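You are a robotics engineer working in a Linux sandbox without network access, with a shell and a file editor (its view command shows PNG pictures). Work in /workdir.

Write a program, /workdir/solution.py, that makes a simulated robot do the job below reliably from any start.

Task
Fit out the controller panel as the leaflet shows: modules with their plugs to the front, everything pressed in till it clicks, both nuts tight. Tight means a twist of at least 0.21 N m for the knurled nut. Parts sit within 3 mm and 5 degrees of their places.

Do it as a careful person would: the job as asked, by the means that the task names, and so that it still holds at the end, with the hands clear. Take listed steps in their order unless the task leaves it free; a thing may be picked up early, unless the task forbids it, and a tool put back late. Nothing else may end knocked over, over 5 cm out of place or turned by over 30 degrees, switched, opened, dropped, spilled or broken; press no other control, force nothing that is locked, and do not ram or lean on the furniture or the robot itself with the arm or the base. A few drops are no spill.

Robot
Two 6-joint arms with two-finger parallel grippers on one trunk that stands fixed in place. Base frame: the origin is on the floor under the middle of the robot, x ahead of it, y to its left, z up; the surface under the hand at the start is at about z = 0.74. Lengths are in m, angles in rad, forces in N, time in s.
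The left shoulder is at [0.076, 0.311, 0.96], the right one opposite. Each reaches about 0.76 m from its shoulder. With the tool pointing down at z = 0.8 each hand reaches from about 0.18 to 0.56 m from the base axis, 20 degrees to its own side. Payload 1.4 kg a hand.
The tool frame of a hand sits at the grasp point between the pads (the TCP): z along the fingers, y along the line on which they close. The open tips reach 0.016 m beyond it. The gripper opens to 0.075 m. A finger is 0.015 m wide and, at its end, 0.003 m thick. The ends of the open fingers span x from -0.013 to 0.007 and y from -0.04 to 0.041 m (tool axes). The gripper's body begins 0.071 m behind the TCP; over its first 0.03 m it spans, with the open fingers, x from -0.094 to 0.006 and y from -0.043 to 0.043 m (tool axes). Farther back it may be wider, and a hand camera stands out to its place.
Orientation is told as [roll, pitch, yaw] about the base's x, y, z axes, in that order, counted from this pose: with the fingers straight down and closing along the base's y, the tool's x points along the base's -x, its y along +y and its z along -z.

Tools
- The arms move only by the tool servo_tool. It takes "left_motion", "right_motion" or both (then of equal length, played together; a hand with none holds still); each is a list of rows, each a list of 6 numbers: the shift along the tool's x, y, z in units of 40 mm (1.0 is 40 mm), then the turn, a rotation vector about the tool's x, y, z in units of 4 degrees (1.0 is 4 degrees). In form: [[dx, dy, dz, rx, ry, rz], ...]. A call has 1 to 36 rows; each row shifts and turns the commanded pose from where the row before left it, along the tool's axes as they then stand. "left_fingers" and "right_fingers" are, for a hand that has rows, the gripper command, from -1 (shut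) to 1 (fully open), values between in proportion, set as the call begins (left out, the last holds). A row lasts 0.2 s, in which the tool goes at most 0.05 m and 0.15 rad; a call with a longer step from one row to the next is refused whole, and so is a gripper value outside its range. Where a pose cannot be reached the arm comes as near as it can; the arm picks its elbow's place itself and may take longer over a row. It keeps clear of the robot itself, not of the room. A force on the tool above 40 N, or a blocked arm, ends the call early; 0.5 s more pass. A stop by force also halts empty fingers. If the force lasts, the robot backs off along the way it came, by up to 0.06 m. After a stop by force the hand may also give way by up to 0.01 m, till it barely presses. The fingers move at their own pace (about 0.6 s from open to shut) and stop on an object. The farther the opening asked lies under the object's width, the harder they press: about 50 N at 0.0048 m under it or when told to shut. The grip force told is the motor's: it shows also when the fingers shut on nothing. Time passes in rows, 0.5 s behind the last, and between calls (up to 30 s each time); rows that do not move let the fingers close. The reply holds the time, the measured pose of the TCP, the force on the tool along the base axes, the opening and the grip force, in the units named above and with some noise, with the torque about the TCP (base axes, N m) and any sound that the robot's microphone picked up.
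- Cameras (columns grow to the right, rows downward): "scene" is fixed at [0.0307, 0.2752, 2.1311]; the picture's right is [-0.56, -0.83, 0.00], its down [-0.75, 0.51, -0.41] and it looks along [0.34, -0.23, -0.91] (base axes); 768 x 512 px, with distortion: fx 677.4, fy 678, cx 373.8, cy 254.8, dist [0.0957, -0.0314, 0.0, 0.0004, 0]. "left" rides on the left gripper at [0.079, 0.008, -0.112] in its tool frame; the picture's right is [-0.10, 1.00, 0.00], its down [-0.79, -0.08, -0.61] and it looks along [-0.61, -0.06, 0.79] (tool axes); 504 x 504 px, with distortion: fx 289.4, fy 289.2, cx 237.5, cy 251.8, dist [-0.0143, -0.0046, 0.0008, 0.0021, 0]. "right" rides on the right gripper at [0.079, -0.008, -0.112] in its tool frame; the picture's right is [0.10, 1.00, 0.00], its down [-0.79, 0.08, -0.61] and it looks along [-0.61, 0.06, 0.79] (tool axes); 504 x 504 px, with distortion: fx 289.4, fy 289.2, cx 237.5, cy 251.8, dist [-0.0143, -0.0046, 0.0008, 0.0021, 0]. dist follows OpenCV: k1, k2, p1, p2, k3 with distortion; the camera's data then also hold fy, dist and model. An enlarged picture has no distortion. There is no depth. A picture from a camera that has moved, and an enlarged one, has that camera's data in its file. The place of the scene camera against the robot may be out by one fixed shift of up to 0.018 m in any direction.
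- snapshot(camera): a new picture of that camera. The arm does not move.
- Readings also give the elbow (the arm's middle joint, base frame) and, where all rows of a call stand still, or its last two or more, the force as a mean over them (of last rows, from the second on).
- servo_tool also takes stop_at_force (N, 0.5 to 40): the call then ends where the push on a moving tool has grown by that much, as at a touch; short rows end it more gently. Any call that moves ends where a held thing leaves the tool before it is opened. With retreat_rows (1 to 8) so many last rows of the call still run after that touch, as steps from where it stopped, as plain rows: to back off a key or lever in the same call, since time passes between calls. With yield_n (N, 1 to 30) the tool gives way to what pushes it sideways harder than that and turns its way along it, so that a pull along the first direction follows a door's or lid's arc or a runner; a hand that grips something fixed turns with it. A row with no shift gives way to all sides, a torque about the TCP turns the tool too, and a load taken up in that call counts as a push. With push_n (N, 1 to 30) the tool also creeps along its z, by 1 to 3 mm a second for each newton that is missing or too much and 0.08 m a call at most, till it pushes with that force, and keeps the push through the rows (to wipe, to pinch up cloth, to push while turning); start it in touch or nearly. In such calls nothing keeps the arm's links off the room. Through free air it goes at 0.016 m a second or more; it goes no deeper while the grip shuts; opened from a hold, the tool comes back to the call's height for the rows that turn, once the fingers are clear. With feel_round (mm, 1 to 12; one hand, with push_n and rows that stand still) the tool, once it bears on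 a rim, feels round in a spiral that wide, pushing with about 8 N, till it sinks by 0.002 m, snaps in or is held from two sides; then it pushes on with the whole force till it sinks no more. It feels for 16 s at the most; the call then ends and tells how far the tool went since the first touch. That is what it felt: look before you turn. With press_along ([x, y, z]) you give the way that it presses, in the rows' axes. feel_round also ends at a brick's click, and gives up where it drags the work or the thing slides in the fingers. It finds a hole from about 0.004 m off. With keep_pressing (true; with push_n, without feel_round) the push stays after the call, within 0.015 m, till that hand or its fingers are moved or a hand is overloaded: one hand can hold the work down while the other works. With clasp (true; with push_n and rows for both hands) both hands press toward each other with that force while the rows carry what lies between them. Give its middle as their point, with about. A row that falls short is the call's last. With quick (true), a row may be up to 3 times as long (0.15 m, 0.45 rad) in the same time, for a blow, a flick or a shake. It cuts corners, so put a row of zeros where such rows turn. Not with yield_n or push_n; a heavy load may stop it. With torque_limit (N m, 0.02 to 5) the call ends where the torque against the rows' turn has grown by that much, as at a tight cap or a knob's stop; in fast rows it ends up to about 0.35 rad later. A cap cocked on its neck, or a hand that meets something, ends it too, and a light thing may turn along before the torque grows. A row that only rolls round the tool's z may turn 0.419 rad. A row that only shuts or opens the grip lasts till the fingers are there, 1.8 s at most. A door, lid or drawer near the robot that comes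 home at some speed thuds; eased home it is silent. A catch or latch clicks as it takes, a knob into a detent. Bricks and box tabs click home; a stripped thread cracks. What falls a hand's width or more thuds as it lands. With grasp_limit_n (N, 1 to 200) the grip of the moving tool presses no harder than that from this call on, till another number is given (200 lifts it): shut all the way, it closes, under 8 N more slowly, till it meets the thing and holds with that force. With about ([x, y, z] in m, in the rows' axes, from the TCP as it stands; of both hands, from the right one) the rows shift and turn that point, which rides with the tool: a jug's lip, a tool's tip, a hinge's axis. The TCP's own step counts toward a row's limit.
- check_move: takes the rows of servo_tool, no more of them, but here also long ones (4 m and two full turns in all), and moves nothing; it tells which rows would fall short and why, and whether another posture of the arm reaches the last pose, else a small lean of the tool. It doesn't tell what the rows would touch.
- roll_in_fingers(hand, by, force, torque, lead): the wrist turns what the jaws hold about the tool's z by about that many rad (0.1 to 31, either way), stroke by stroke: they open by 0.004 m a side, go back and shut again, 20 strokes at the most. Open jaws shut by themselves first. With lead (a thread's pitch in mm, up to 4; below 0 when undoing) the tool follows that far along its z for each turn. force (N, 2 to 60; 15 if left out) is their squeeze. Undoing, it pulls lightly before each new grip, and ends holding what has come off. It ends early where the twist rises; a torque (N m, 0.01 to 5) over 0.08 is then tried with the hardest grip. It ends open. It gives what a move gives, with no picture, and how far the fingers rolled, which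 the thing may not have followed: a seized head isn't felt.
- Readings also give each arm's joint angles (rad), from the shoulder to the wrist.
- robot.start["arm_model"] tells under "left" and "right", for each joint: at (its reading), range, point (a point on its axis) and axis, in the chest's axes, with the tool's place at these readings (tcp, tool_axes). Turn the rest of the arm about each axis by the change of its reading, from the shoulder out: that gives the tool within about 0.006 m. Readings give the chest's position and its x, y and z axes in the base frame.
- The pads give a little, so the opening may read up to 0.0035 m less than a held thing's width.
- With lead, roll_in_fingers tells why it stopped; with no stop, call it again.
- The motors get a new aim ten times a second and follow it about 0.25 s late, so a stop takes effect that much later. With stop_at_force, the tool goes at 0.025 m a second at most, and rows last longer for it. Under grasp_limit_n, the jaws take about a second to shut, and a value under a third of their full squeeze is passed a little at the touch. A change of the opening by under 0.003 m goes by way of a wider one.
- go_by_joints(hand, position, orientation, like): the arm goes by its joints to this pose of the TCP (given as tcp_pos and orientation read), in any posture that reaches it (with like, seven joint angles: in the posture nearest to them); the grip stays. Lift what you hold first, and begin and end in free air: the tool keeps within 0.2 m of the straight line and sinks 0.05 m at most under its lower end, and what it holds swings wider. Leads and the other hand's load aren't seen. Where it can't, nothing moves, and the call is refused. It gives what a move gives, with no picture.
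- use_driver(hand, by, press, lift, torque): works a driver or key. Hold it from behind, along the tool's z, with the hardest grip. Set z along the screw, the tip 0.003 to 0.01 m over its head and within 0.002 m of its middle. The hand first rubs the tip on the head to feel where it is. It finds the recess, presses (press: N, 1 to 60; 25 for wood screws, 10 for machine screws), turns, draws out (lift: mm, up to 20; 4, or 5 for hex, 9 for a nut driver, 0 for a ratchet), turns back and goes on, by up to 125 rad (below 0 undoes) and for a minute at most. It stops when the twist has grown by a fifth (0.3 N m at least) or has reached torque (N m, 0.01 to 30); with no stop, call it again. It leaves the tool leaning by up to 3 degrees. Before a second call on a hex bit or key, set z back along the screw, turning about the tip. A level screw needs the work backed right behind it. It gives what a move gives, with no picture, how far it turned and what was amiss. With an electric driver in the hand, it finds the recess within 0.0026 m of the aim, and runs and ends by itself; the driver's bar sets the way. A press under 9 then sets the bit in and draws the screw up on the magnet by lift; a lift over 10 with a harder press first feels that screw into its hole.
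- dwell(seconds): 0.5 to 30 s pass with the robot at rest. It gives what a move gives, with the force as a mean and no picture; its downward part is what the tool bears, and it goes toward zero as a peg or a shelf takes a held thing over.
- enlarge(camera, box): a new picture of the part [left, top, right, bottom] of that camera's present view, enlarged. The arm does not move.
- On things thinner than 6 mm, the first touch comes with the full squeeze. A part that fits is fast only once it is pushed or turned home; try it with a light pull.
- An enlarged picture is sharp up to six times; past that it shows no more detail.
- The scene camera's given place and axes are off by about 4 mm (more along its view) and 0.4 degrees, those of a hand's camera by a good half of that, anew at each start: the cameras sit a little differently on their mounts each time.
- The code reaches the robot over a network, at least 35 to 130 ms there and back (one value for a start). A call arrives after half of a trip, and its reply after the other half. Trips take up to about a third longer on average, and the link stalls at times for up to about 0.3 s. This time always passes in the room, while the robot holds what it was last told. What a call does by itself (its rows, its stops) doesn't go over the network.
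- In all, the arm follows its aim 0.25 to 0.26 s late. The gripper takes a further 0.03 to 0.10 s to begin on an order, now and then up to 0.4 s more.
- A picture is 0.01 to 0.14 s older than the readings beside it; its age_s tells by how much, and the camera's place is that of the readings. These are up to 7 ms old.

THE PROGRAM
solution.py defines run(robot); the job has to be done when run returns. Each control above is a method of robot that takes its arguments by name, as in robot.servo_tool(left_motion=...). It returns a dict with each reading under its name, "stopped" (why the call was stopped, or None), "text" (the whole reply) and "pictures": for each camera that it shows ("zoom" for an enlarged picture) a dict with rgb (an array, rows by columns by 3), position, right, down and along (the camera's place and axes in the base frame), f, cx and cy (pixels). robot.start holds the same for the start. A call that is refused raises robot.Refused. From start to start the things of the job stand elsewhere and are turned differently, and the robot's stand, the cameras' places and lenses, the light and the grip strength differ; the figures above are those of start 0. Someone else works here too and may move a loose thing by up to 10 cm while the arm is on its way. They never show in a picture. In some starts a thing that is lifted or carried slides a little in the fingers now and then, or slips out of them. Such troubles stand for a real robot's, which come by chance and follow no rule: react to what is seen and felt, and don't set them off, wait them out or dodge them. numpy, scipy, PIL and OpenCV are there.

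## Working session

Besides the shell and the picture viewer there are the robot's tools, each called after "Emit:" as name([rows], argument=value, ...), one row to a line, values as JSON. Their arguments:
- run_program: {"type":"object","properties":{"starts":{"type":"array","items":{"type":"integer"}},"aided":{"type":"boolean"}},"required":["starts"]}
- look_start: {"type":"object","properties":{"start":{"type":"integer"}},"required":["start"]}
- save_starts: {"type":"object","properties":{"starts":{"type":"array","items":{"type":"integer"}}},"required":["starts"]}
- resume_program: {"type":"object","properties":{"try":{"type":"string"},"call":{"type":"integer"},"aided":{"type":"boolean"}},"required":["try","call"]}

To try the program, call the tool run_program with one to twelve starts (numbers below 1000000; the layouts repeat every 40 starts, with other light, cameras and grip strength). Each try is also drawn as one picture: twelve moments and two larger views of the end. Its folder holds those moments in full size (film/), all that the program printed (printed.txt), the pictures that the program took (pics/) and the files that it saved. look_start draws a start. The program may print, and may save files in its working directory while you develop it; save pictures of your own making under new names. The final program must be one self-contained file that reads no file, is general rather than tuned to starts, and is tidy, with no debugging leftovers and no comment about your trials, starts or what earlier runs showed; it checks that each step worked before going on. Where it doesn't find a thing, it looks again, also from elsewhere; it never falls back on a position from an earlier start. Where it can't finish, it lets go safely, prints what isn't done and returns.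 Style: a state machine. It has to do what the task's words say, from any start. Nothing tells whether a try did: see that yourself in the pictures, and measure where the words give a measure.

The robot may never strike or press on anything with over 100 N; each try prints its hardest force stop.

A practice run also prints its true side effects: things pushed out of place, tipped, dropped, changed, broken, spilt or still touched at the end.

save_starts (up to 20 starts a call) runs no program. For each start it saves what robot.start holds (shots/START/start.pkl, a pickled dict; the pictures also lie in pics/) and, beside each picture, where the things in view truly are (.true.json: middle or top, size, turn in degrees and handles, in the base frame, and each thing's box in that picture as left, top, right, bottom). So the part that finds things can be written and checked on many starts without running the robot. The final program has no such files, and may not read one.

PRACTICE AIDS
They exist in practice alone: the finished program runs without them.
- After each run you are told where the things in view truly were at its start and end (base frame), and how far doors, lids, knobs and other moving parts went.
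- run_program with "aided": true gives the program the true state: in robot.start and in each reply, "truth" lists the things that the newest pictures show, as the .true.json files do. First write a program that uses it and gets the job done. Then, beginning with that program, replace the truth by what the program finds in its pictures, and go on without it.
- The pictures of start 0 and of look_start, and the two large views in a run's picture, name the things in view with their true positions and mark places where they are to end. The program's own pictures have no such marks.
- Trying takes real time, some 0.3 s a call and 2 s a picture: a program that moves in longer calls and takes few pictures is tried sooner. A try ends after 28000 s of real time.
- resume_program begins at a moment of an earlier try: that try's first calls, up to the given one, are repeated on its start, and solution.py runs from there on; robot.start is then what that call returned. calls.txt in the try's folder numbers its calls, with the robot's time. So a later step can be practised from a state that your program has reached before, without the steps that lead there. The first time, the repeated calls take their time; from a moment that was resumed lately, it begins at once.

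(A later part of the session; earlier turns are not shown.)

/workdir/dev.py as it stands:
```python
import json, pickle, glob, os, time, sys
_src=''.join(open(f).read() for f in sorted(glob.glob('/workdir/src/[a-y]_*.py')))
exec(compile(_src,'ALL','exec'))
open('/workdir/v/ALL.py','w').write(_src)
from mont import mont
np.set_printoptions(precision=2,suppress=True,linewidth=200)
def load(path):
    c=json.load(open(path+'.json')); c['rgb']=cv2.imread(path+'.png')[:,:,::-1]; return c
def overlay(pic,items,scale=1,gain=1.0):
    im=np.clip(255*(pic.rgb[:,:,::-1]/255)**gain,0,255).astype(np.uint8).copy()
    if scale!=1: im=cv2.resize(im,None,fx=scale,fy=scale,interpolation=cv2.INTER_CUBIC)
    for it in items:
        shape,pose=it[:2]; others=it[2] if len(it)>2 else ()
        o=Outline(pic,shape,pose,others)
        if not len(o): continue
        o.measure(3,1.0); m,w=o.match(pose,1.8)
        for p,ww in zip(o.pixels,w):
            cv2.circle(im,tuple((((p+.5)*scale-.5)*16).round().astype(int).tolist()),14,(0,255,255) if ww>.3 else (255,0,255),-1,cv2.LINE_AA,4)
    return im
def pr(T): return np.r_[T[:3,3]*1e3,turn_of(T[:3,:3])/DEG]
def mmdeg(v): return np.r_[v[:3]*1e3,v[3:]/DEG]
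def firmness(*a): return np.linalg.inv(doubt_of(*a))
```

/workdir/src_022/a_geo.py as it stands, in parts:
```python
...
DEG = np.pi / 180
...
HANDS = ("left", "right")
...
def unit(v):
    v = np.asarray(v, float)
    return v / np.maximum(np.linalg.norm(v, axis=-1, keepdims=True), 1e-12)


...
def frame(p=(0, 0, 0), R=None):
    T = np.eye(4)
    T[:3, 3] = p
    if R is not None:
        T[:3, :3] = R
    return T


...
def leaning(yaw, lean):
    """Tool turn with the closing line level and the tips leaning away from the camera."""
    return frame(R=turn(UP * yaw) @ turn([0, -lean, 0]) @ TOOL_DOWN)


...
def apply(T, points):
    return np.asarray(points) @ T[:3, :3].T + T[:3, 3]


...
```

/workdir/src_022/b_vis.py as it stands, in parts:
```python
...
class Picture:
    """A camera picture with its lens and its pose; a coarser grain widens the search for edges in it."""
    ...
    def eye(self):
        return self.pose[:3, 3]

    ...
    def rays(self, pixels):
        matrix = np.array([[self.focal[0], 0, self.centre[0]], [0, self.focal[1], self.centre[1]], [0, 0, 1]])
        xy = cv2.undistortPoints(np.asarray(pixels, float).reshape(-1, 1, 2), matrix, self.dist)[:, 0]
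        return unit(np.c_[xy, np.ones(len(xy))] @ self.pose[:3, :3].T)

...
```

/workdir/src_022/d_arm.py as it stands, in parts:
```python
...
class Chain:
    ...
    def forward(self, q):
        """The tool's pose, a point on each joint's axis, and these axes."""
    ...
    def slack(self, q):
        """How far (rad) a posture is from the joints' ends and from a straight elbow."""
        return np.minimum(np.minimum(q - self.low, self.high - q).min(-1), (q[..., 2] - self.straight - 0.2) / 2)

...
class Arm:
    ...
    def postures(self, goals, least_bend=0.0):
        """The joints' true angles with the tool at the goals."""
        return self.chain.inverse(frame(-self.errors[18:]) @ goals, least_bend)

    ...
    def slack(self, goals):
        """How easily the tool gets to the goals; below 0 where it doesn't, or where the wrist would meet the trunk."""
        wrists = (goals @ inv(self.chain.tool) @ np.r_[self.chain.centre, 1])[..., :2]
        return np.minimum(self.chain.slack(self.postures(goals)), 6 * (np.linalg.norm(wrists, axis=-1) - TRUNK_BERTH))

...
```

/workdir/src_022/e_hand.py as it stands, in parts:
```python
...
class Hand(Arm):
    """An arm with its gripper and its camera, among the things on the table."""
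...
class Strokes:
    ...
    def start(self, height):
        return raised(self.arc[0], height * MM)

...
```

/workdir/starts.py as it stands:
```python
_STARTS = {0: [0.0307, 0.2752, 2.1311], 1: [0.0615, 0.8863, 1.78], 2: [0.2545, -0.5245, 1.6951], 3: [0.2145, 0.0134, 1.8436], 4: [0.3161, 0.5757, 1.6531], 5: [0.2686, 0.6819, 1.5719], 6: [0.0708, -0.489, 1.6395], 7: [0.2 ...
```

View /workdir/v/a.png

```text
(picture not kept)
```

```bash
cd /workdir && cat src/e_hand.py
```

```text
# ---------------------------------------------------------------- the hands

CLEAR_Z = TABLE_Z + 0.125
SEEN, PLAIN = 0.55, 0.75
ASLANT = 15 * DEG


class Hand(Arm):
    """An arm with its gripper and its camera, among the things on the table."""

    def __init__(self, robot, side, things):
        super().__init__(robot, side)
        self.things = things
        self.way = 1 if side == "left" else -1
        self.lens = Picture(robot.start["pictures"][side])
        self.mount = inv(self.chain.pose(self.q)) @ self.lens.pose
        self.load = self.hold = None
        self.parked = False

    # ------------------------------------------------------------ seeing

    def picture(self, points=None, margin=22):
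        """A picture from the hand's camera: the whole view, or enlarged around the points."""
        if points is None:
            return Picture(self.robot.snapshot(camera=self.side)["pictures"][self.side], self.pose @ self.mount)
        self.lens.pose = self.pose @ self.mount
        pixels = self.lens.project(points)
        low, high = pixels.min(0) - margin, pixels.max(0) + margin
        side = np.clip((high - low).max(), 110, self.lens.size.min())
        corner = np.clip((low + high - side) / 2, 0, self.lens.size - side)
        reply = self.robot.enlarge(camera=self.side, box=[int(v) for v in np.r_[corner, corner + side]])
        return Picture(reply["pictures"]["zoom"], self.pose @ self.mount, np.sqrt(self.lens.size.min() / side))

    def close_up(self, part, *poses):
        return self.picture(np.vstack([apply(pose, part.shape.corners) for pose in poses]), 40)

    def calibrate(self):
        """Finds how the camera truly sits on the hand from its view of the fingers."""
        doubt = doubt_of(2.5, 0.25)
        for opening in (FULL_OPENING, 30):
            self.grip(opening)
            edges = finger_edges(self.opening * MM)
            picture = self.picture(apply(self.pose, edges.table[:, :3]), 10)
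            picture.pose = self.mount
            fit = find_pose([picture], edges, np.eye(4), doubt, picture.eye, good=1)
            if fit.score > SEEN:
                self.mount, doubt = inv(fit.pose) @ self.mount, fit.doubt + doubt_of(0.2, 0.02)

    def in_front(self, thing, error):
        """What may hide a part of the thing from the camera, to which the table seems moved by an error."""
        pose = self.pose
        others = [(gripper_shape(round(self.opening), False), pose, 0.6 * MM)]
        for other in self.things:
            if other is self.load and other is not thing:
                others.append((other.shape, pose @ self.hold, 0.8 * MM))
            elif other is not thing and other.pose is not None:
                others.append((other.shape, error @ other.pose, min(3 * MM, np.sqrt(other.doubt[0, 0])) - 0.2 * MM))
        return others

    def find(self, thing, picture, guess, doubt, point, error=np.eye(4)):
        picture.pose = self.pose @ self.mount
        return find_pose([picture], thing.shape, guess, doubt, point, self.in_front(thing, error))

    def sight(self, thing, picture, point=None):
        """Looks for a thing near its known pose and learns from it where the thing and the hand are."""
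        point = thing.pose[:3, 3] if point is None else point
        doubt = self.doubt_at(point) + thing.doubt
        fit = self.find(thing, picture, thing.pose, doubt, point)
        if fit.score < SEEN and not thing.loose:
            fit = self.find(thing, picture, thing.pose, 6 * doubt, point)
        if fit.score < SEEN:
            return False
        miss = gap_at(thing.pose, fit.pose, point)
        surprise = miss @ np.linalg.solve(doubt + fit.doubt, miss) / 25
        if surprise > 1 and thing.loose:
            thing.doubt = thing.doubt + np.outer(miss, miss)
        elif surprise > 1:
            self.doubt[:6, :6] += np.diag([2e-3, 3e-3, 3e-3, 9e-3, 6e-3, 6e-3]) ** 2 * min(surprise, 6)
        self.correct(thing, fit, point)
        return True

    def other_way_up(self, part, picture, pose):
        """A pose with the part another way up or round, if one fits the picture plainly better than this one."""
        picture.pose = self.pose @ self.mount
        middle = apply(pose, part.shape.solids[0][2].mean(0))
        fits = [fit_pose([picture], part.shape, pose @ flip, doubt_of(6, 3), self.in_front(part, np.eye(4)),
                         (14, 8, 4, 3), pivot=middle) for flip in lookalikes(part.kind)]
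        merits = [fit.count * (fit.score - SEEN) for fit in fits]
        best = fits[np.argmax(merits)]
        return best.pose if max(merits) > merits[0] + 12 and best.score > PLAIN else None

    def sight_closely(self, part, picture):
        """Sights a part in a close picture, and makes sure which way up and which way round it lies."""
        seen = self.sight(part, picture)
        other = self.other_way_up(part, picture, part.pose)
        if other is not None:
            part.lies(other, doubt_of(2, 2))
        return seen or other is not None

    def sight_load(self, picture, slide, twist, error=np.eye(4), least=SEEN, rises=(0,)):
        """Finds how the load lies in the fingers, where it may have slid by so many mm and degrees.
        Where the opening is no wider than the load, its sides lie flat on the pads."""
        body = self.load.shape.solids[0][2]
        axis = self.hold[:3, np.abs(self.hold[1, :3]).argmax()]
        squaring = turn_between(axis * np.sign(axis[1]), np.eye(3)[1])
        flat = nudged(self.hold, np.r_[0, 0, 0, squaring], np.zeros(3))
        sides = apply(flat, body)[:, 1]
        pose = self.pose
        if self.opening < np.ptp(sides) / MM + 0.3 and (np.linalg.norm(squaring) < ASLANT or self.load.kind is not BAR):
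            hold = frame((0, -sides.mean(), 0)) @ flat
            doubt = doubt_of((slide, 0.6, slide), (0.7, twist, 0.7), pose[:3, :3])
        else:
            hold, doubt = self.hold, doubt_of((slide, 1.5, slide), 2 * twist, pose[:3, :3])
        fit = max((self.find(self.load, picture, raised(pose @ hold, rise * MM), doubt, pose[:3, 3], error)
                   for rise in rises), key=lambda fit: fit.score)
        if fit.score > least:
            self.hold = inv(pose) @ fit.pose
        return fit.score > least

    def search_load(self, picture, slide):
        """Finds the load in the fingers, also where it has slid far. The bar may have rolled, too."""
        if self.load.kind is not BAR:
            return self.sight_load(picture, slide, slide) or self.sight_load(picture, 8, 15)
        if self.sight_load(picture, slide, slide, least=PLAIN):
            return True
        rolled = self.other_way_up(self.load, picture, self.pose @ self.hold)
        if rolled is not None:
            self.hold = inv(self.pose) @ rolled
        return rolled is not None or self.sight_load(picture, 8, 15, rises=(-5, 0, 5, 10))

    @property
    def holds_firmly(self):
        """Whether the load lies squarely and deep enough in the fingers."""
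        lowest = apply(inv(self.hold), PAD * MM)[:, 2].min()
        return self.load.kind is not BAR or abs(self.hold[1, 2]) < ASLANT and lowest < (BAR.height - 4.5) * MM

    def load_in_place(self):
        """Where the load is against the panel, from one close picture; None if the picture doesn't show it."""
        part, panel = self.load, self.load.panel
        picture = self.close_up(part, self.pose @ self.hold, part.goal)
        fit = self.find(panel, picture, panel.pose, doubt_of(2, 0.6), part.goal[:3, 3])
        if fit.score < 0.75 * SEEN:
            return None
        error = fit.pose @ inv(panel.pose)
        if not self.sight_load(picture, 1, 1, error):
            self.sight_load(picture, 5, 8, error, 0.72)
        return inv(error) @ self.pose @ self.hold

    # ------------------------------------------------------------ moving

    def send(self, aims, opening=None, still=0, **options):
        self.parked = False
        super().send(aims, opening, still, **options)
        if self.load and ("left the tool" in self.stop or self.opening < 4):
            self.load = None
            raise Trouble("the part slipped out of the fingers")
        if self.stop:
            raise (Blocked if "blocked" in self.stop else Trouble)(self.stop)

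    def grip(self, opening, **options):
        self.send(self.aim, opening, still=1, **options)

    def lift(self, height, speed=0.4):
        self.glide([raised(self.pose, height * MM)], speed)

    def aloft(self, pose):
        """The pose, raised as far as needed for the gripper and its load to pass over all parts,
        and leaning farther where the arm would be too stretched up there."""
        points = gripper_shape(round(self.opening)).corners
        if self.load:
            points = np.vstack([points, apply(self.hold, self.load.shape.corners)])
        inward = unit(np.cross(UP, self.chain.points[0] - pose[:3, 3]))
        for lean in range(0, 31, 3):
            high = nudged(pose, np.r_[0, 0, 0, inward * lean * DEG])
            high = raised(high, max(0.0, CLEAR_Z - apply(high, points)[:, 2].min()))
            if self.postures(high)[2] > self.chain.straight + 0.35:
                break
        return high

    def travel(self, goal, opening=None, still=2):
        """Goes up and across, and then more slowly down to the goal."""
        self.adrift |= self.rows > 400 and not self.load
        first, last = self.aloft(self.pose), self.aloft(goal)
        ends = self.solve(np.array([first, last]))
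        across = [self.aloft(self.pose_at(q, self.sense)) for q in np.linspace(*ends, 7)[1:-1]]
        if last[2, 3] - goal[2, 3] < 15 * MM:
            self.glide([first] + across + [last, goal], opening=opening, still=still)
        else:
            self.glide([first] + across + [last], opening=opening)
            self.glide([goal], 0.6, still=still)

    def park(self):
        if not self.parked:
            self.travel(frame((0.2, 0.42 * self.way, 0.9)) @ leaning(0.9 * self.way, -10 * DEG), still=0)
            self.parked = True

    def look_at(self, point):
        """Goes to where the camera looks down on a point of the table; gives its picture."""
        outward = point[:2] - self.chain.points[0, :2]
        poses = np.array([frame((*(point[:2] - back * unit(outward)), height))
                          @ leaning(np.arctan2(outward[1], outward[0]), np.arctan2(back + 0.05, 0.33) - 25 * DEG)
                          for back, height in ((0.04, 0.92), (0.12, 0.92), (0.2, 0.91), (0.28, 0.9), (0.36, 0.89))])
        self.travel(poses[np.argmax(np.minimum(self.slack(poses), 0.15))], FULL_OPENING, still=3)
        return self.picture()

    def relax(self):
        """Takes the push off, so that nothing jumps when the fingers open."""
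        rest = self.q + self.lag[:, 0]
        self.send([(self.aim + rest) / 2, rest])

    def release(self, margin, step=(0, 0, 0)):
        """Opens the fingers by so many mm, while the tool gives way by a step."""
        self.load = None
        posture = self.q + np.linalg.solve(self.chain.jacobian(self.q, self.pose[:3, 3]), np.r_[step, 0, 0, 0])
        self.send(self.aims_for([posture]) if np.any(step) else self.aim, self.opening + margin, still=1)


class Descent:
    """A short way straight down onto a pose of the tool. It is run again and again in the same manner,
    so that the joints' friction errs alike each time and the miss that was seen can be taken out."""

    SPOTS = np.mgrid[-16:17, -16:17].transpose(1, 2, 0) * 0.25 * MM

    def __init__(self, hand, goal, point):
        self.hand, self.point = hand, point
        self.path = hand.solve(np.array([raised(goal, height * MM) for height in (14, 10, 6, 2, -2)]))
        self.jacobian = hand.chain.jacobian(self.path[-1], point)
        travel = self.path[-1] - self.path[0]
        leftward = self.jacobian[:2].T @ [np.sin(self.path[-1, 0]), np.cos(self.path[-1, 0])]
        way = np.sign(np.where(np.abs(travel) > 6e-3, travel, leftward + travel))
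        rest, width = hand.lag.T
        self.lead = self.friction = rest + width * way
        self.swing = way * (2 * width + np.where(np.abs(travel) > 6e-3, 0, 8e-3))
        self.runs = 0
        # For each spot near the goal, the odds that the hole is truly there; and the spot to try next.
        self.odds = np.exp(-(self.SPOTS ** 2 / (1.3 * MM, 0.9 * MM) / (2.6 * MM, 1.8 * MM)).sum(-1))
        self.spot = np.zeros(2)

    def pushing(self, force, torque=(0, 0, 0), step=(0, 0, 0)):
        """The aim at which the tool, moved on by a step, pushes with this force."""
        return (self.path[-1] + self.lead + np.linalg.solve(self.jacobian, np.r_[step, 0, 0, 0])
                + self.hand.bend(self.path[-1], force, self.point, torque))

    def run(self, force=3.0):
        hand, top = self.hand, self.path[0] + self.lead
        rising = [hand.q + hand.lag[:, 0], (hand.q + self.path[0]) / 2 + self.lead - 0.7 * self.swing]
        hand.send(rising[self.runs == 0:] + [top - self.swing, top - self.swing, top - self.swing / 3]
                  + list(self.path + self.lead) + [self.pushing(-share * force * UP) for share in (0.5, 1)])
        self.runs += 1

    def take_out(self, miss):
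        """Notes that the part didn't go in at this miss, and aims the next run at the likeliest spot."""
        self.odds *= 1 - 0.9 * np.exp(-(np.linalg.norm(self.SPOTS - miss[:2], axis=-1) / MM) ** 4)
        self.spot = self.SPOTS.reshape(-1, 2)[ndimage.gaussian_filter(self.odds, 2.5).argmax()]
        error = np.r_[miss[:2] - self.spot, 0, miss[3:]] * (0.9 if self.runs < 2 else 0.7)
        offset = self.jacobian @ (self.lead - self.friction) - error
        limit = np.repeat([14 * MM, 9 * DEG], 3)
        self.lead = self.friction + np.linalg.solve(self.jacobian, np.clip(offset, -limit, limit))

    def press(self, force, step, steer=(0, 0), wiggle=0.0, twist=0.0):
        """Pushes down with a force that swells and ebbs again, while the tool moves on by a step.
        It steers and wiggles sideways by so many newtons, and twists to and fro by so many newton metres."""
        swell = np.r_[0, 0.25, 0.5, 0.75, 0.95, [1, 0.92] * (4 if wiggle else 1), 1]
        aims = []
        for i, (grown, share) in enumerate(zip(swell, np.linspace(0, 1, len(swell)))):
            sway = wiggle * (share < 1) * np.array([np.sin(1.25 * i), 0.7 * np.sin(0.75 * i)])
            aims.append(self.pushing((*(np.multiply(steer, 1 - share) + sway), -4 - (force - 4) * grown),
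                                     UP * twist * np.sin(0.9 * i) * (share < 1), np.multiply(step, min(1, i / 3))))
        aims += [self.pushing(-ebb * UP, step=step) for ebb in np.linspace(force, 3, 4)[1:]]
        with contextlib.suppress(Blocked):
            self.hand.send(aims)


class Strokes:
    """Turns a nut by swinging the leaning gripper clockwise about its stud, over the widest free arc."""

    OPENING = 48
    FIRM = 0.55

    def __init__(self, hands, nut, terrain):
        self.axis = nut.goal[:3, 3]
        arcs = []
        for hand, lean in itertools.product(hands, range(15, 46, 5)):
            tool = leaning(0, lean * DEG)
            x, _, z = apply(tool, PAD).T
            grip = shift(-x[np.abs(z - z.min() - 7) < 5].mean(), 0, 3.5 - z.min()) @ tool
            poses = np.array([nut.goal @ yawed(heading * DEG) @ grip for heading in np.arange(120, -121, -7.5)])
            free = np.isfinite(strain(hand, poses, self.OPENING, terrain)) & (hand.slack(raised(poses, 9 * MM)) > 0.14)
            runs = ndimage.label(free)[0]
            arc = poses[free & (runs == np.bincount(runs[free], minlength=1).argmax())]
            spare = max(0, len(arc) - 21) // 2
            arcs.append((len(arc) - 2 * spare - lean / 4, hand, arc[spare:len(arc) - spare]))
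        _, self.hand, self.arc = max(arcs, key=lambda entry: entry[0])
        self.lead = np.zeros(6)

    def start(self, height):
        return raised(self.arc[0], height * MM)

    def line_up(self, height):
        """Brings the open fingers to the start of the arc, unless they are there."""
        if np.linalg.norm(gap(self.hand.pose, self.start(height))[:3]) > 4.5 * MM:
            self.hand.glide([self.start(height)], 0.2)

    def turn(self, height):
        """One stroke on the nut at so many mm over its seat, with a grip that slips once the nut is down."""
        hand = self.hand
        postures = hand.solve(raised(self.arc[1:], height * MM))
        aims = hand.aims_for(postures) + [hand.bend(q, -1.5 * UP, self.axis) for q in postures]
        hand.send([hand.aim, *aims], 0, grasp_limit_n=12)

    def go_back(self, height):
        """Opens the fingers and swings them back to the start of the arc."""
        hand = self.hand
        done = 1 + int(np.argmin([np.linalg.norm(gap(pose, hand.pose)[3:]) for pose in self.arc]))
        back = [*raised(self.arc[:done][::-1], (height + 3) * MM), self.start(height + 1.5), self.start(height)]
        postures = hand.solve(np.array(back))
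        aims = hand.aims_for(postures) + np.linspace(0, 1, len(back))[:, None] * self.lead
        hand.send([hand.aim, *aims], self.OPENING, grasp_limit_n=200)
        self.lead = np.clip(self.lead + 0.6 * np.clip(postures[-1] - hand.q, -0.01, 0.01), -0.02, 0.02)

    def tighten(self):
        """Twists the nut ever harder with the full grip; gives the twist that it has stood twice running."""
        hand = self.hand
        hand.send(hand.aim, 0, still=3)
        first, asked, twists = hand.pose, 0.6, [0.0, 0.0]
        while min(twists[-2:]) < self.FIRM and len(twists) < 30 and gap(first, hand.pose)[5] > -45 * DEG:
            if hand.opening < 22:
                return 0.0
            rest, width = hand.lag.T
            rates = np.linalg.solve(hand.chain.jacobian(hand.q, self.axis), np.r_[0, 0, 0, -UP])
            bend = hand.bend(hand.q, (0, 0, 0), self.axis, -asked * UP)
            before = hand.pose
            hand.send([hand.q + rest + width * np.clip(rates / 0.15, -1, 1) + bend] * 2)
            lever = hand.pose[:3, 3] - self.axis
            twists.append((hand.reading("wrist_torque") + np.cross(lever, hand.reading("wrist_force")))[2])
            if_stalled = twists[-1] - 15 * gap(before, hand.pose)[5]
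            asked = min(asked + min(0.75 - twists[-1], 1.2 - if_stalled, 0.2), 1.5)
        hand.relax()
        return min(twists[-2:])
```

```bash
cd /workdir && python - <<'E'
import json,glob,numpy as np
exec(open('starts.py').read())
def d(p):
    v=np.array(p)-(0.57,0,.74); return f"dist {np.linalg.norm(v):.2f} az {np.degrees(np.arctan2(v[1],-v[0])):.0f} elev {np.degrees(np.arcsin(v[2]/np.linalg.norm(v))):.0f}"
for f in sorted(glob.glob('runs/023_*/pics/000_scene.json')):
    n=int(f.split('start')[1].split('/')[0]); j=json.load(open(f)); print(n,j['position'],d(j['position']),j['f'],'| layout',n%40,_STARTS[n%40],d(_STARTS[n%40]))
print()
for n,p in _STARTS.items(): print(n,d(p))
E
ls shots | head -50
```

```text
121 [0.1818, 0.0859, 1.8246] dist 1.16 az 12 elev 70 517.9 | layout 1 [0.0615, 0.8863, 1.78] dist 1.46 az 60 elev 46
122 [0.1998, 0.7064, 1.4959] dist 1.10 az 62 elev 43 547.5 | layout 2 [0.2545, -0.5245, 1.6951] dist 1.13 az -59 elev 57
123 [0.076, 0.9022, 1.7798] dist 1.46 az 61 elev 45 677.4 | layout 3 [0.2145, 0.0134, 1.8436] dist 1.16 az 2 elev 72
125 [0.0453, 1.1144, 1.4285] dist 1.41 az 65 elev 29 677.4 | layout 5 [0.2686, 0.6819, 1.5719] dist 1.12 az 66 elev 48
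126 [0.3732, 0.7572, 1.5118] dist 1.10 az 75 elev 45 553.9 | layout 6 [0.0708, -0.489, 1.6395] dist 1.14 az -44 elev 52
128 [0.1693, -0.0368, 1.8281] dist 1.16 az -5 elev 70 548.9 | layout 8 [0.3165, 0.712, 1.5427] dist 1.10 az 70 elev 47
130 [0.1727, 0.5108, 1.684] dist 1.14 az 52 elev 56 553.2 | layout 10 [0.117, 0.8942, 1.8165] dist 1.47 az 63 elev 47
132 [0.1605, 0.5219, 1.648] dist 1.12 az 52 elev 54 524.8 | layout 12 [0.3328, -0.6984, 1.4596] dist 1.03 az -71 elev 44
135 [0.1368, 0.0893, 1.8223] dist 1.17 az 12 elev 68 537.4 | layout 15 [0.0621, 0.2636, 2.142] dist 1.51 az 27 elev 68
137 [0.2635, 0.0141, 1.8655] dist 1.17 az 3 elev 75 568.0 | layout 17 [0.2678, 0.778, 1.4493] dist 1.10 az 69 elev 40
138 [0.3543, 0.6263, 1.6404] dist 1.12 az 71 elev 54 517.7 | layout 18 [0.1345, -0.4932, 1.6674] dist 1.14 az -49 elev 55
139 [0.3377, 0.7805, 1.4484] dist 1.08 az 73 elev 41 561.0 | layout 19 [0.303, -0.0007, 1.8694] dist 1.16 az -0 elev 77

0 dist 1.52 az 27 elev 66
1 dist 1.46 az 60 elev 46
2 dist 1.13 az -59 elev 57
3 dist 1.16 az 2 elev 72
4 dist 1.11 az 66 elev 55
5 dist 1.12 az 66 elev 48
6 dist 1.14 az -44 elev 52
7 dist 1.16 az -34 elev 72
8 dist 1.10 az 70 elev 47
9 dist 1.16 az 25 elev 69
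10 dist 1.47 az 63 elev 47
11 dist 1.46 az 64 elev 46
12 dist 1.03 az -71 elev 44
13 dist 1.16 az 6 elev 70
14 dist 1.13 az -56 elev 58
15 dist 1.51 az 27 elev 68
16 dist 1.16 az -3 elev 75
17 dist 1.10 az 69 elev 40
18 dist 1.14 az -49 elev 55
19 dist 1.16 az -0 elev 77
0
1
10
11
12
13
14
15
16
17
18
19
2
3
4
5
6
7
8
9
```

Emit:
save_starts(starts=[40,41,42,43,44,45,46,47,48,49,50,51,52,53,54,55,56,57,58,59])

```text
shots/40: start.pkl, pics/000_scene.true.json, pics/000_right.true.json, pics/000_left.true.json
shots/41: start.pkl, pics/000_scene.true.json, pics/000_right.true.json, pics/000_left.true.json
shots/42: start.pkl, pics/000_scene.true.json, pics/000_right.true.json, pics/000_left.true.json
shots/43: start.pkl, pics/000_scene.true.json, pics/000_right.true.json, pics/000_left.true.json
shots/44: start.pkl, pics/000_scene.true.json, pics/000_right.true.json, pics/000_left.true.json
shots/45: start.pkl, pics/000_scene.true.json, pics/000_right.true.json, pics/000_left.true.json
shots/46: start.pkl, pics/000_scene.true.json, pics/000_right.true.json, pics/000_left.true.json
shots/47: start.pkl, pics/000_scene.true.json, pics/000_right.true.json, pics/000_left.true.json
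shots/48: start.pkl, pics/000_scene.true.json, pics/000_right.true.json, pics/000_left.true.json
shots/49: start.pkl, pics/000_scene.true.json, pics/000_right.true.json, pics/000_left.true.json
shots/50: start.pkl, pics/000_scene.true.json, pics/000_right.true.json, pics/000_left.true.json
shots/51: start.pkl, pics/000_scene.true.json, pics/000_right.true.json, pics/000_left.true.json
shots/52: start.pkl, pics/000_scene.true.json, pics/000_right.true.json, pics/000_left.true.json
shots/53: start.pkl, pics/000_scene.true.json, pics/000_right.true.json, pics/000_left.true.json
shots/54: start.pkl, pics/000_scene.true.json, pics/000_right.true.json, pics/000_left.true.json
shots/55: start.pkl, pics/000_scene.true.json, pics/000_right.true.json, pics/000_left.true.json
shots/56: start.pkl, pics/000_scene.true.json, pics/000_right.true.json, pics/000_left.true.json
shots/57: start.pkl, pics/000_scene.true.json, pics/000_right.true.json, pics/000_left.true.json
shots/58: start.pkl, pics/000_scene.true.json, pics/000_right.true.json, pics/000_left.true.json
shots/59: start.pkl, pics/000_scene.true.json, pics/000_right.true.json, pics/000_left.true.json
```

Emit:
save_starts(starts=[80,81,82,83,84,85,86,87,88,89,90,91,92,93,94,95,96,97,98,99])

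```text
shots/80: start.pkl, pics/000_scene.true.json, pics/000_right.true.json, pics/000_left.true.json
shots/81: start.pkl, pics/000_scene.true.json, pics/000_right.true.json, pics/000_left.true.json
shots/82: start.pkl, pics/000_scene.true.json, pics/000_right.true.json, pics/000_left.true.json
shots/83: start.pkl, pics/000_scene.true.json, pics/000_right.true.json, pics/000_left.true.json
shots/84: start.pkl, pics/000_scene.true.json, pics/000_right.true.json, pics/000_left.true.json
shots/85: start.pkl, pics/000_scene.true.json, pics/000_right.true.json, pics/000_left.true.json
shots/86: start.pkl, pics/000_scene.true.json, pics/000_right.true.json, pics/000_left.true.json
shots/87: start.pkl, pics/000_scene.true.json, pics/000_right.true.json, pics/000_left.true.json
shots/88: start.pkl, pics/000_scene.true.json, pics/000_right.true.json, pics/000_left.true.json
shots/89: start.pkl, pics/000_scene.true.json, pics/000_right.true.json, pics/000_left.true.json
shots/90: start.pkl, pics/000_scene.true.json, pics/000_right.true.json, pics/000_left.true.json
shots/91: start.pkl, pics/000_scene.true.json, pics/000_right.true.json, pics/000_left.true.json
shots/92: start.pkl, pics/000_scene.true.json, pics/000_right.true.json, pics/000_left.true.json
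shots/93: start.pkl, pics/000_scene.true.json, pics/000_right.true.json, pics/000_left.true.json
shots/94: start.pkl, pics/000_scene.true.json, pics/000_right.true.json, pics/000_left.true.json
shots/95: start.pkl, pics/000_scene.true.json, pics/000_right.true.json, pics/000_left.true.json
shots/96: start.pkl, pics/000_scene.true.json, pics/000_right.true.json, pics/000_left.true.json
shots/97: start.pkl, pics/000_scene.true.json, pics/000_right.true.json, pics/000_left.true.json
shots/98: start.pkl, pics/000_scene.true.json, pics/000_right.true.json, pics/000_left.true.json
shots/99: start.pkl, pics/000_scene.true.json, pics/000_right.true.json, pics/000_left.true.json
```

Emit:
save_starts(starts=[160,161,162,163,164,165,166,167,168,169,170,171,172,173,174,175,176,177,178,179])

```text
shots/160: start.pkl, pics/000_scene.true.json, pics/000_right.true.json, pics/000_left.true.json
shots/161: start.pkl, pics/000_scene.true.json, pics/000_right.true.json, pics/000_left.true.json
shots/162: start.pkl, pics/000_scene.true.json, pics/000_right.true.json, pics/000_left.true.json
shots/163: start.pkl, pics/000_scene.true.json, pics/000_right.true.json, pics/000_left.true.json
shots/164: start.pkl, pics/000_scene.true.json, pics/000_right.true.json, pics/000_left.true.json
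shots/165: start.pkl, pics/000_scene.true.json, pics/000_right.true.json, pics/000_left.true.json
shots/166: start.pkl, pics/000_scene.true.json, pics/000_right.true.json, pics/000_left.true.json
shots/167: start.pkl, pics/000_scene.true.json, pics/000_right.true.json, pics/000_left.true.json
shots/168: start.pkl, pics/000_scene.true.json, pics/000_right.true.json, pics/000_left.true.json
shots/169: start.pkl, pics/000_scene.true.json, pics/000_right.true.json, pics/000_left.true.json
shots/170: start.pkl, pics/000_scene.true.json, pics/000_right.true.json, pics/000_left.true.json
shots/171: start.pkl, pics/000_scene.true.json, pics/000_right.true.json, pics/000_left.true.json
shots/172: start.pkl, pics/000_scene.true.json, pics/000_right.true.json, pics/000_left.true.json
shots/173: start.pkl, pics/000_scene.true.json, pics/000_right.true.json, pics/000_left.true.json
shots/174: start.pkl, pics/000_scene.true.json, pics/000_right.true.json, pics/000_left.true.json
shots/175: start.pkl, pics/000_scene.true.json, pics/000_right.true.json, pics/000_left.true.json
shots/176: start.pkl, pics/000_scene.true.json, pics/000_right.true.json, pics/000_left.true.json
shots/177: start.pkl, pics/000_scene.true.json, pics/000_right.true.json, pics/000_left.true.json
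shots/178: start.pkl, pics/000_scene.true.json, pics/000_right.true.json, pics/000_left.true.json
shots/179: start.pkl, pics/000_scene.true.json, pics/000_right.true.json, pics/000_left.true.json
```

```bash
cd /workdir && python - <<'E'
import json,glob,numpy as np,cv2
rows=[]
for f in glob.glob('shots/*/pics/000_scene.json'):
    n=int(f.split('/')[1]); j=json.load(open(f)); v=np.array(j['position'])-(0.57,0,.74)
    rows.append((np.degrees(np.arcsin(v[2]/np.linalg.norm(v))),np.degrees(np.arctan2(v[1],-v[0])),np.linalg.norm(v),j['f'],n))
rows.sort()
print(' | '.join(f'{n}: el {e:.0f} az {a:.0f} d {d:.2f} f {f:.0f}' for e,a,d,f,n in rows[:36]))
print([ (round(e),round(a)) for e,a,d,f,n in rows[36:]])
ims=[]
for e,a,d,f,n in rows[:12]:
    im=cv2.resize(cv2.imread(f'shots/{n}/pics/000_scene.png'),(480,320),interpolation=cv2.INTER_AREA); cv2.putText(im,str(n),(5,20),0,.7,(0,0,255),2); ims.append(im)
cv2.imwrite('v/a.png',np.vstack([np.hstack(ims[i:i+3]) for i in range(0,12,3)]))
E
```

```text
177: el 22 az 62 d 1.05 f 677 | 56: el 23 az -76 d 1.03 f 677 | 173: el 27 az 76 d 1.03 f 602 | 174: el 28 az -64 d 0.97 f 586 | 89: el 37 az -73 d 1.09 f 594 | 161: el 38 az -65 d 1.06 f 613 | 86: el 40 az 77 d 1.08 f 572 | 17: el 40 az 69 d 1.10 f 566 | 12: el 44 az -71 d 1.03 f 509 | 1: el 46 az 60 d 1.46 f 677 | 43: el 46 az 61 d 1.42 f 677 | 11: el 46 az 64 d 1.46 f 677 | 172: el 46 az 62 d 1.46 f 677 | 175: el 46 az 71 d 1.45 f 677 | 99: el 46 az -69 d 1.06 f 499 | 8: el 47 az 70 d 1.10 f 537 | 10: el 47 az 63 d 1.47 f 677 | 53: el 47 az 72 d 1.10 f 526 | 88: el 48 az 71 d 1.10 f 531 | 57: el 48 az -68 d 1.11 f 508 | 5: el 48 az 66 d 1.12 f 537 | 164: el 49 az 68 d 1.11 f 530 | 95: el 50 az 69 d 1.46 f 677 | 84: el 51 az 69 d 1.11 f 528 | 92: el 51 az -40 d 1.14 f 677 | 93: el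 51 az 68 d 1.11 f 520 | 166: el 52 az -43 d 1.14 f 670 | 6: el 52 az -44 d 1.14 f 669 | 163: el 52 az -69 d 1.11 f 506 | 59: el 53 az 68 d 1.11 f 527 | 162: el 53 az -61 d 1.13 f 535 | 96: el 54 az -49 d 1.14 f 434 | 91: el 54 az -49 d 1.14 f 434 | 51: el 54 az -52 d 1.13 f 443 | 58: el 54 az 65 d 1.13 f 527 | 90: el 54 az 63 d 1.13 f 521
[(54, -48), (55, -49), (55, 67), (55, -51), (55, 66), (55, 56), (56, 58), (56, 46), (56, -50), (56, 65), (56, 69), (56, -47), (57, -42), (57, -45), (57, 53), (57, -45), (57, -59), (57, 63), (58, -56), (58, 48), (58, 43), (58, 63), (58, -53), (58, 61), (58, -57), (58, -69), (59, 46), (59, 55), (65, -11), (66, 27), (68, 34), (68, 27), (69, 25), (70, 6), (70, 5), (72, 2), (72, -34), (73, -8), (74, -2), (74, 17), (74, 6), (75, -3), (75, 1), (77, 0)]
```

View /workdir/v/a.png

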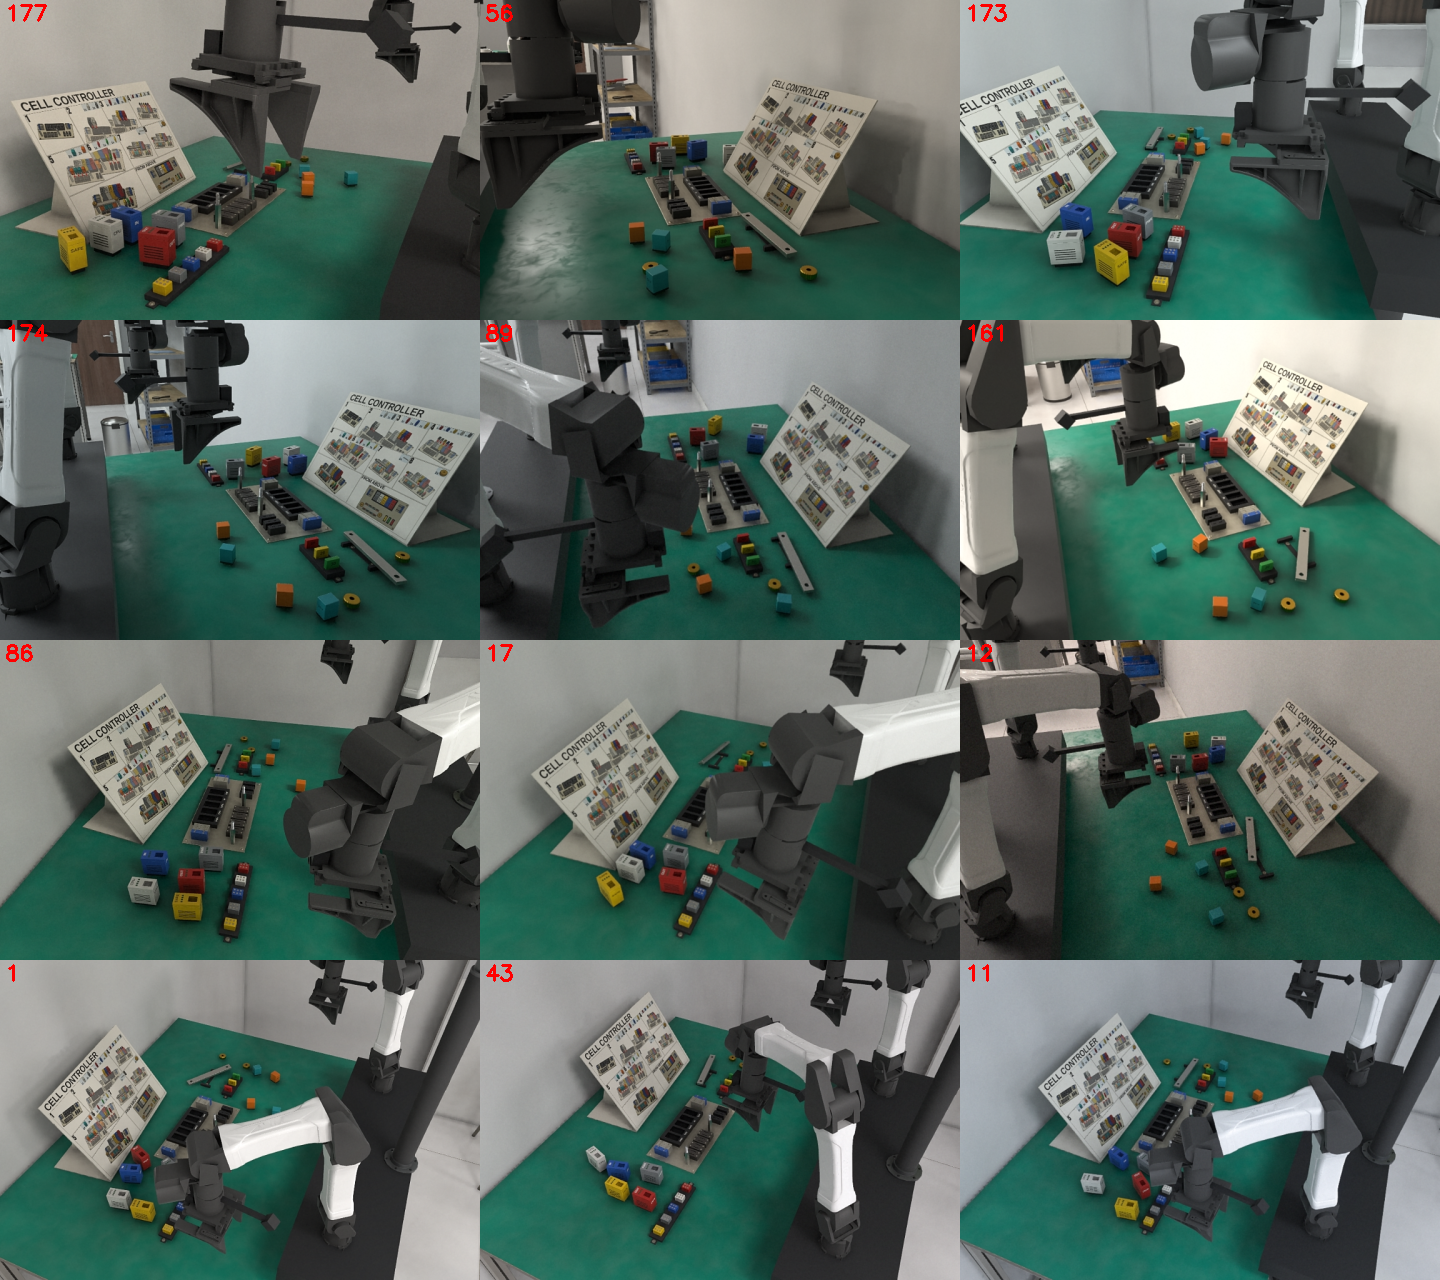

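```bash
cd /workdir && cat > t23.py <<'E'
from ov import *
cams=[json.load(open(f))['position'] for f in glob.glob('shots/*/pics/000_scene.json')+glob.glob('runs/023_*/pics/000_scene.json')]
cams=np.array(cams)
st=pickle.load(open('shots/0/start.pkl','rb'))
class Rb: start=st
hands=[Hand(Rb,s,[]) for s in HANDS]
print(hands[0].chain.low,hands[0].chain.high,hands[0].chain.points)
P=np.array([(x,y,.76) for x in np.linspace(.34,.78,12) for y in np.linspace(-.42,.46,21)])
def balls(h,T):
    q=h.postures(T); _,pts,_=h.chain.forward(q); out=[]
    for a,b,r in ((pts[1],pts[2],.045),(pts[2],pts[3],.05),(pts[3],pts[4],.05),(pts[4],apply(T,[0,0,-.07]),.05),(apply(T,[-.06,0,-.08]),apply(T,[-.08,0,-.17]),.05),(T[:3,3],apply(T,[0,0,-.07]),.04),(apply(T,[0,0,-.11]),apply(T,[.08,0,-.11]),.015)):
        out+=[(p,r) for p in np.linspace(a,b,6)]
    return out,q
def hidden(bs,c):
    d=unit(P-c); hid=np.zeros(len(P),bool)
    for p,r in bs: v=p-c; hid|=np.linalg.norm(v-(d@v)[:,None]*d,axis=1)<r
    return hid.mean()
for sw,rad,z,lean in [(41,.165,.9,-10)]+[(s,r,z,l) for s in (60,75,90,105) for r,z,l in ((.165,.9,-10),(.165,.95,-10),(.2,.95,0))]:
    bs=[]
    for h in hands:
        T=frame((*(h.chain.points[0,:2]+rad*np.array([np.cos(sw*DEG),h.way*np.sin(sw*DEG)])),z))@leaning(h.way*(sw+10*(sw==41))*DEG,lean*DEG)
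        b,q=balls(h,T); bs+=b
    H=np.array([hidden(bs,c) for c in cams])
    print(sw,rad,z,lean,'slack %.2f'%h.slack(T),'q',q,'ymax %.2f'%max(abs(p[1])+r for p,r in bs),'hidden mean %.3f max %.2f n>2%%: %d'%(H.mean(),H.max(),(H>.02).sum()))
E
python t23.py
```

```text
[-2.58 -1.54  0.03 -1.54  0.03 -2.06] [3.02 2.06 3.05 1.54 3.11 2.06] [[0.06 0.3  0.92]
 [0.08 0.31 0.96]
 [0.1  0.32 1.22]
 [0.3  0.47 1.22]
 [0.34 0.49 1.15]
 [0.3  0.47 1.12]]
41 0.165 0.9 -10 slack 0.42 q [-0.77 -0.02  2.21  1.12  1.55  0.12] ymax 0.54 hidden mean 0.018 max 0.37 n>2%: 14
60 0.165 0.9 -10 slack 0.42 q [-1.05 -0.01  2.21  1.12  1.57  0.  ] ymax 0.59 hidden mean 0.006 max 0.25 n>2%: 3
60 0.165 0.95 -10 slack 0.21 q [-1.05 -0.07  2.06  1.33  1.57  0.  ] ymax 0.59 hidden mean 0.006 max 0.21 n>2%: 3
60 0.2 0.95 0 slack 0.33 q [-1.05 -0.1   2.04  1.2   1.57  0.  ] ymax 0.60 hidden mean 0.007 max 0.23 n>2%: 3
75 0.165 0.9 -10 slack 0.42 q [-1.31 -0.01  2.21  1.12  1.57  0.  ] ymax 0.62 hidden mean 0.001 max 0.04 n>2%: 1
75 0.165 0.95 -10 slack 0.21 q [-1.31 -0.07  2.06  1.33  1.57  0.  ] ymax 0.62 hidden mean 0.001 max 0.04 n>2%: 1
75 0.2 0.95 0 slack 0.33 q [-1.31 -0.1   2.04  1.2   1.57  0.  ] ymax 0.62 hidden mean 0.001 max 0.05 n>2%: 1
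90 0.165 0.9 -10 slack 0.42 q [-1.57 -0.01  2.21  1.12  1.57  0.  ] ymax 0.63 hidden mean 0.000 max 0.00 n>2%: 0
90 0.165 0.95 -10 slack 0.21 q [-1.57 -0.07  2.06  1.33  1.57  0.  ] ymax 0.63 hidden mean 0.000 max 0.00 n>2%: 0
90 0.2 0.95 0 slack 0.33 q [-1.57 -0.1   2.04  1.2   1.57  0.  ] ymax 0.63 hidden mean 0.000 max 0.00 n>2%: 0
105 0.165 0.9 -10 slack 0.42 q [-1.83 -0.01  2.21  1.12  1.57  0.  ] ymax 0.62 hidden mean 0.000 max 0.00 n>2%: 0
105 0.165 0.95 -10 slack 0.21 q [-1.83 -0.07  2.06  1.33  1.57  0.  ] ymax 0.62 hidden mean 0.000 max 0.00 n>2%: 0
105 0.2 0.95 0 slack 0.33 q [-1.83 -0.1   2.04  1.2   1.57  0.  ] ymax 0.62 hidden mean 0.000 max 0.00 n>2%: 0
```

```bash
cd /workdir && python - <<'E'
from ov import *
p=Picture(load('runs/023_start125/pics/004_scene'))
r=p.rays([(648,405)])[0]; t=(0.3-p.eye[1])/r[1]; b=p.eye+t*r; print('base',b*1e3)
for px in ((541,430),(626,222),(768,465)):
    r=p.rays([px])[0]; print((p.eye+r*(b[2]-p.eye[2])/r[2])*1e3)
for px in ((0,420),(240,512),(345,178),(560,510)):
    r=p.rays([px])[0]; print('table',(p.eye+r*(.74-p.eye[2])/r[2])*1e3)
E
grep -n "park" src/*.py
```

```text
base [ 43.19 300.   841.49]
[156.12 413.24 841.49]
[ 157.06 -312.47  841.49]
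[-91.49 350.68 841.49]
table [912.83 625.26 740.  ]
table [483.27 616.24 740.  ]
table [ 954.89 -531.92  740.  ]
table [117.76 430.14 740.  ]
src/e_hand.py:20:        self.parked = False
src/e_hand.py:154:        self.parked = False
src/e_hand.py:194:    def park(self):
src/e_hand.py:195:        if not self.parked:
src/e_hand.py:197:            self.parked = True
src/h_job.py:53:            hand.park()
src/h_job.py:117:                other.park()
src/h_job.py:712:                if not hand.parked:
src/h_job.py:714:                    hand.park()
```

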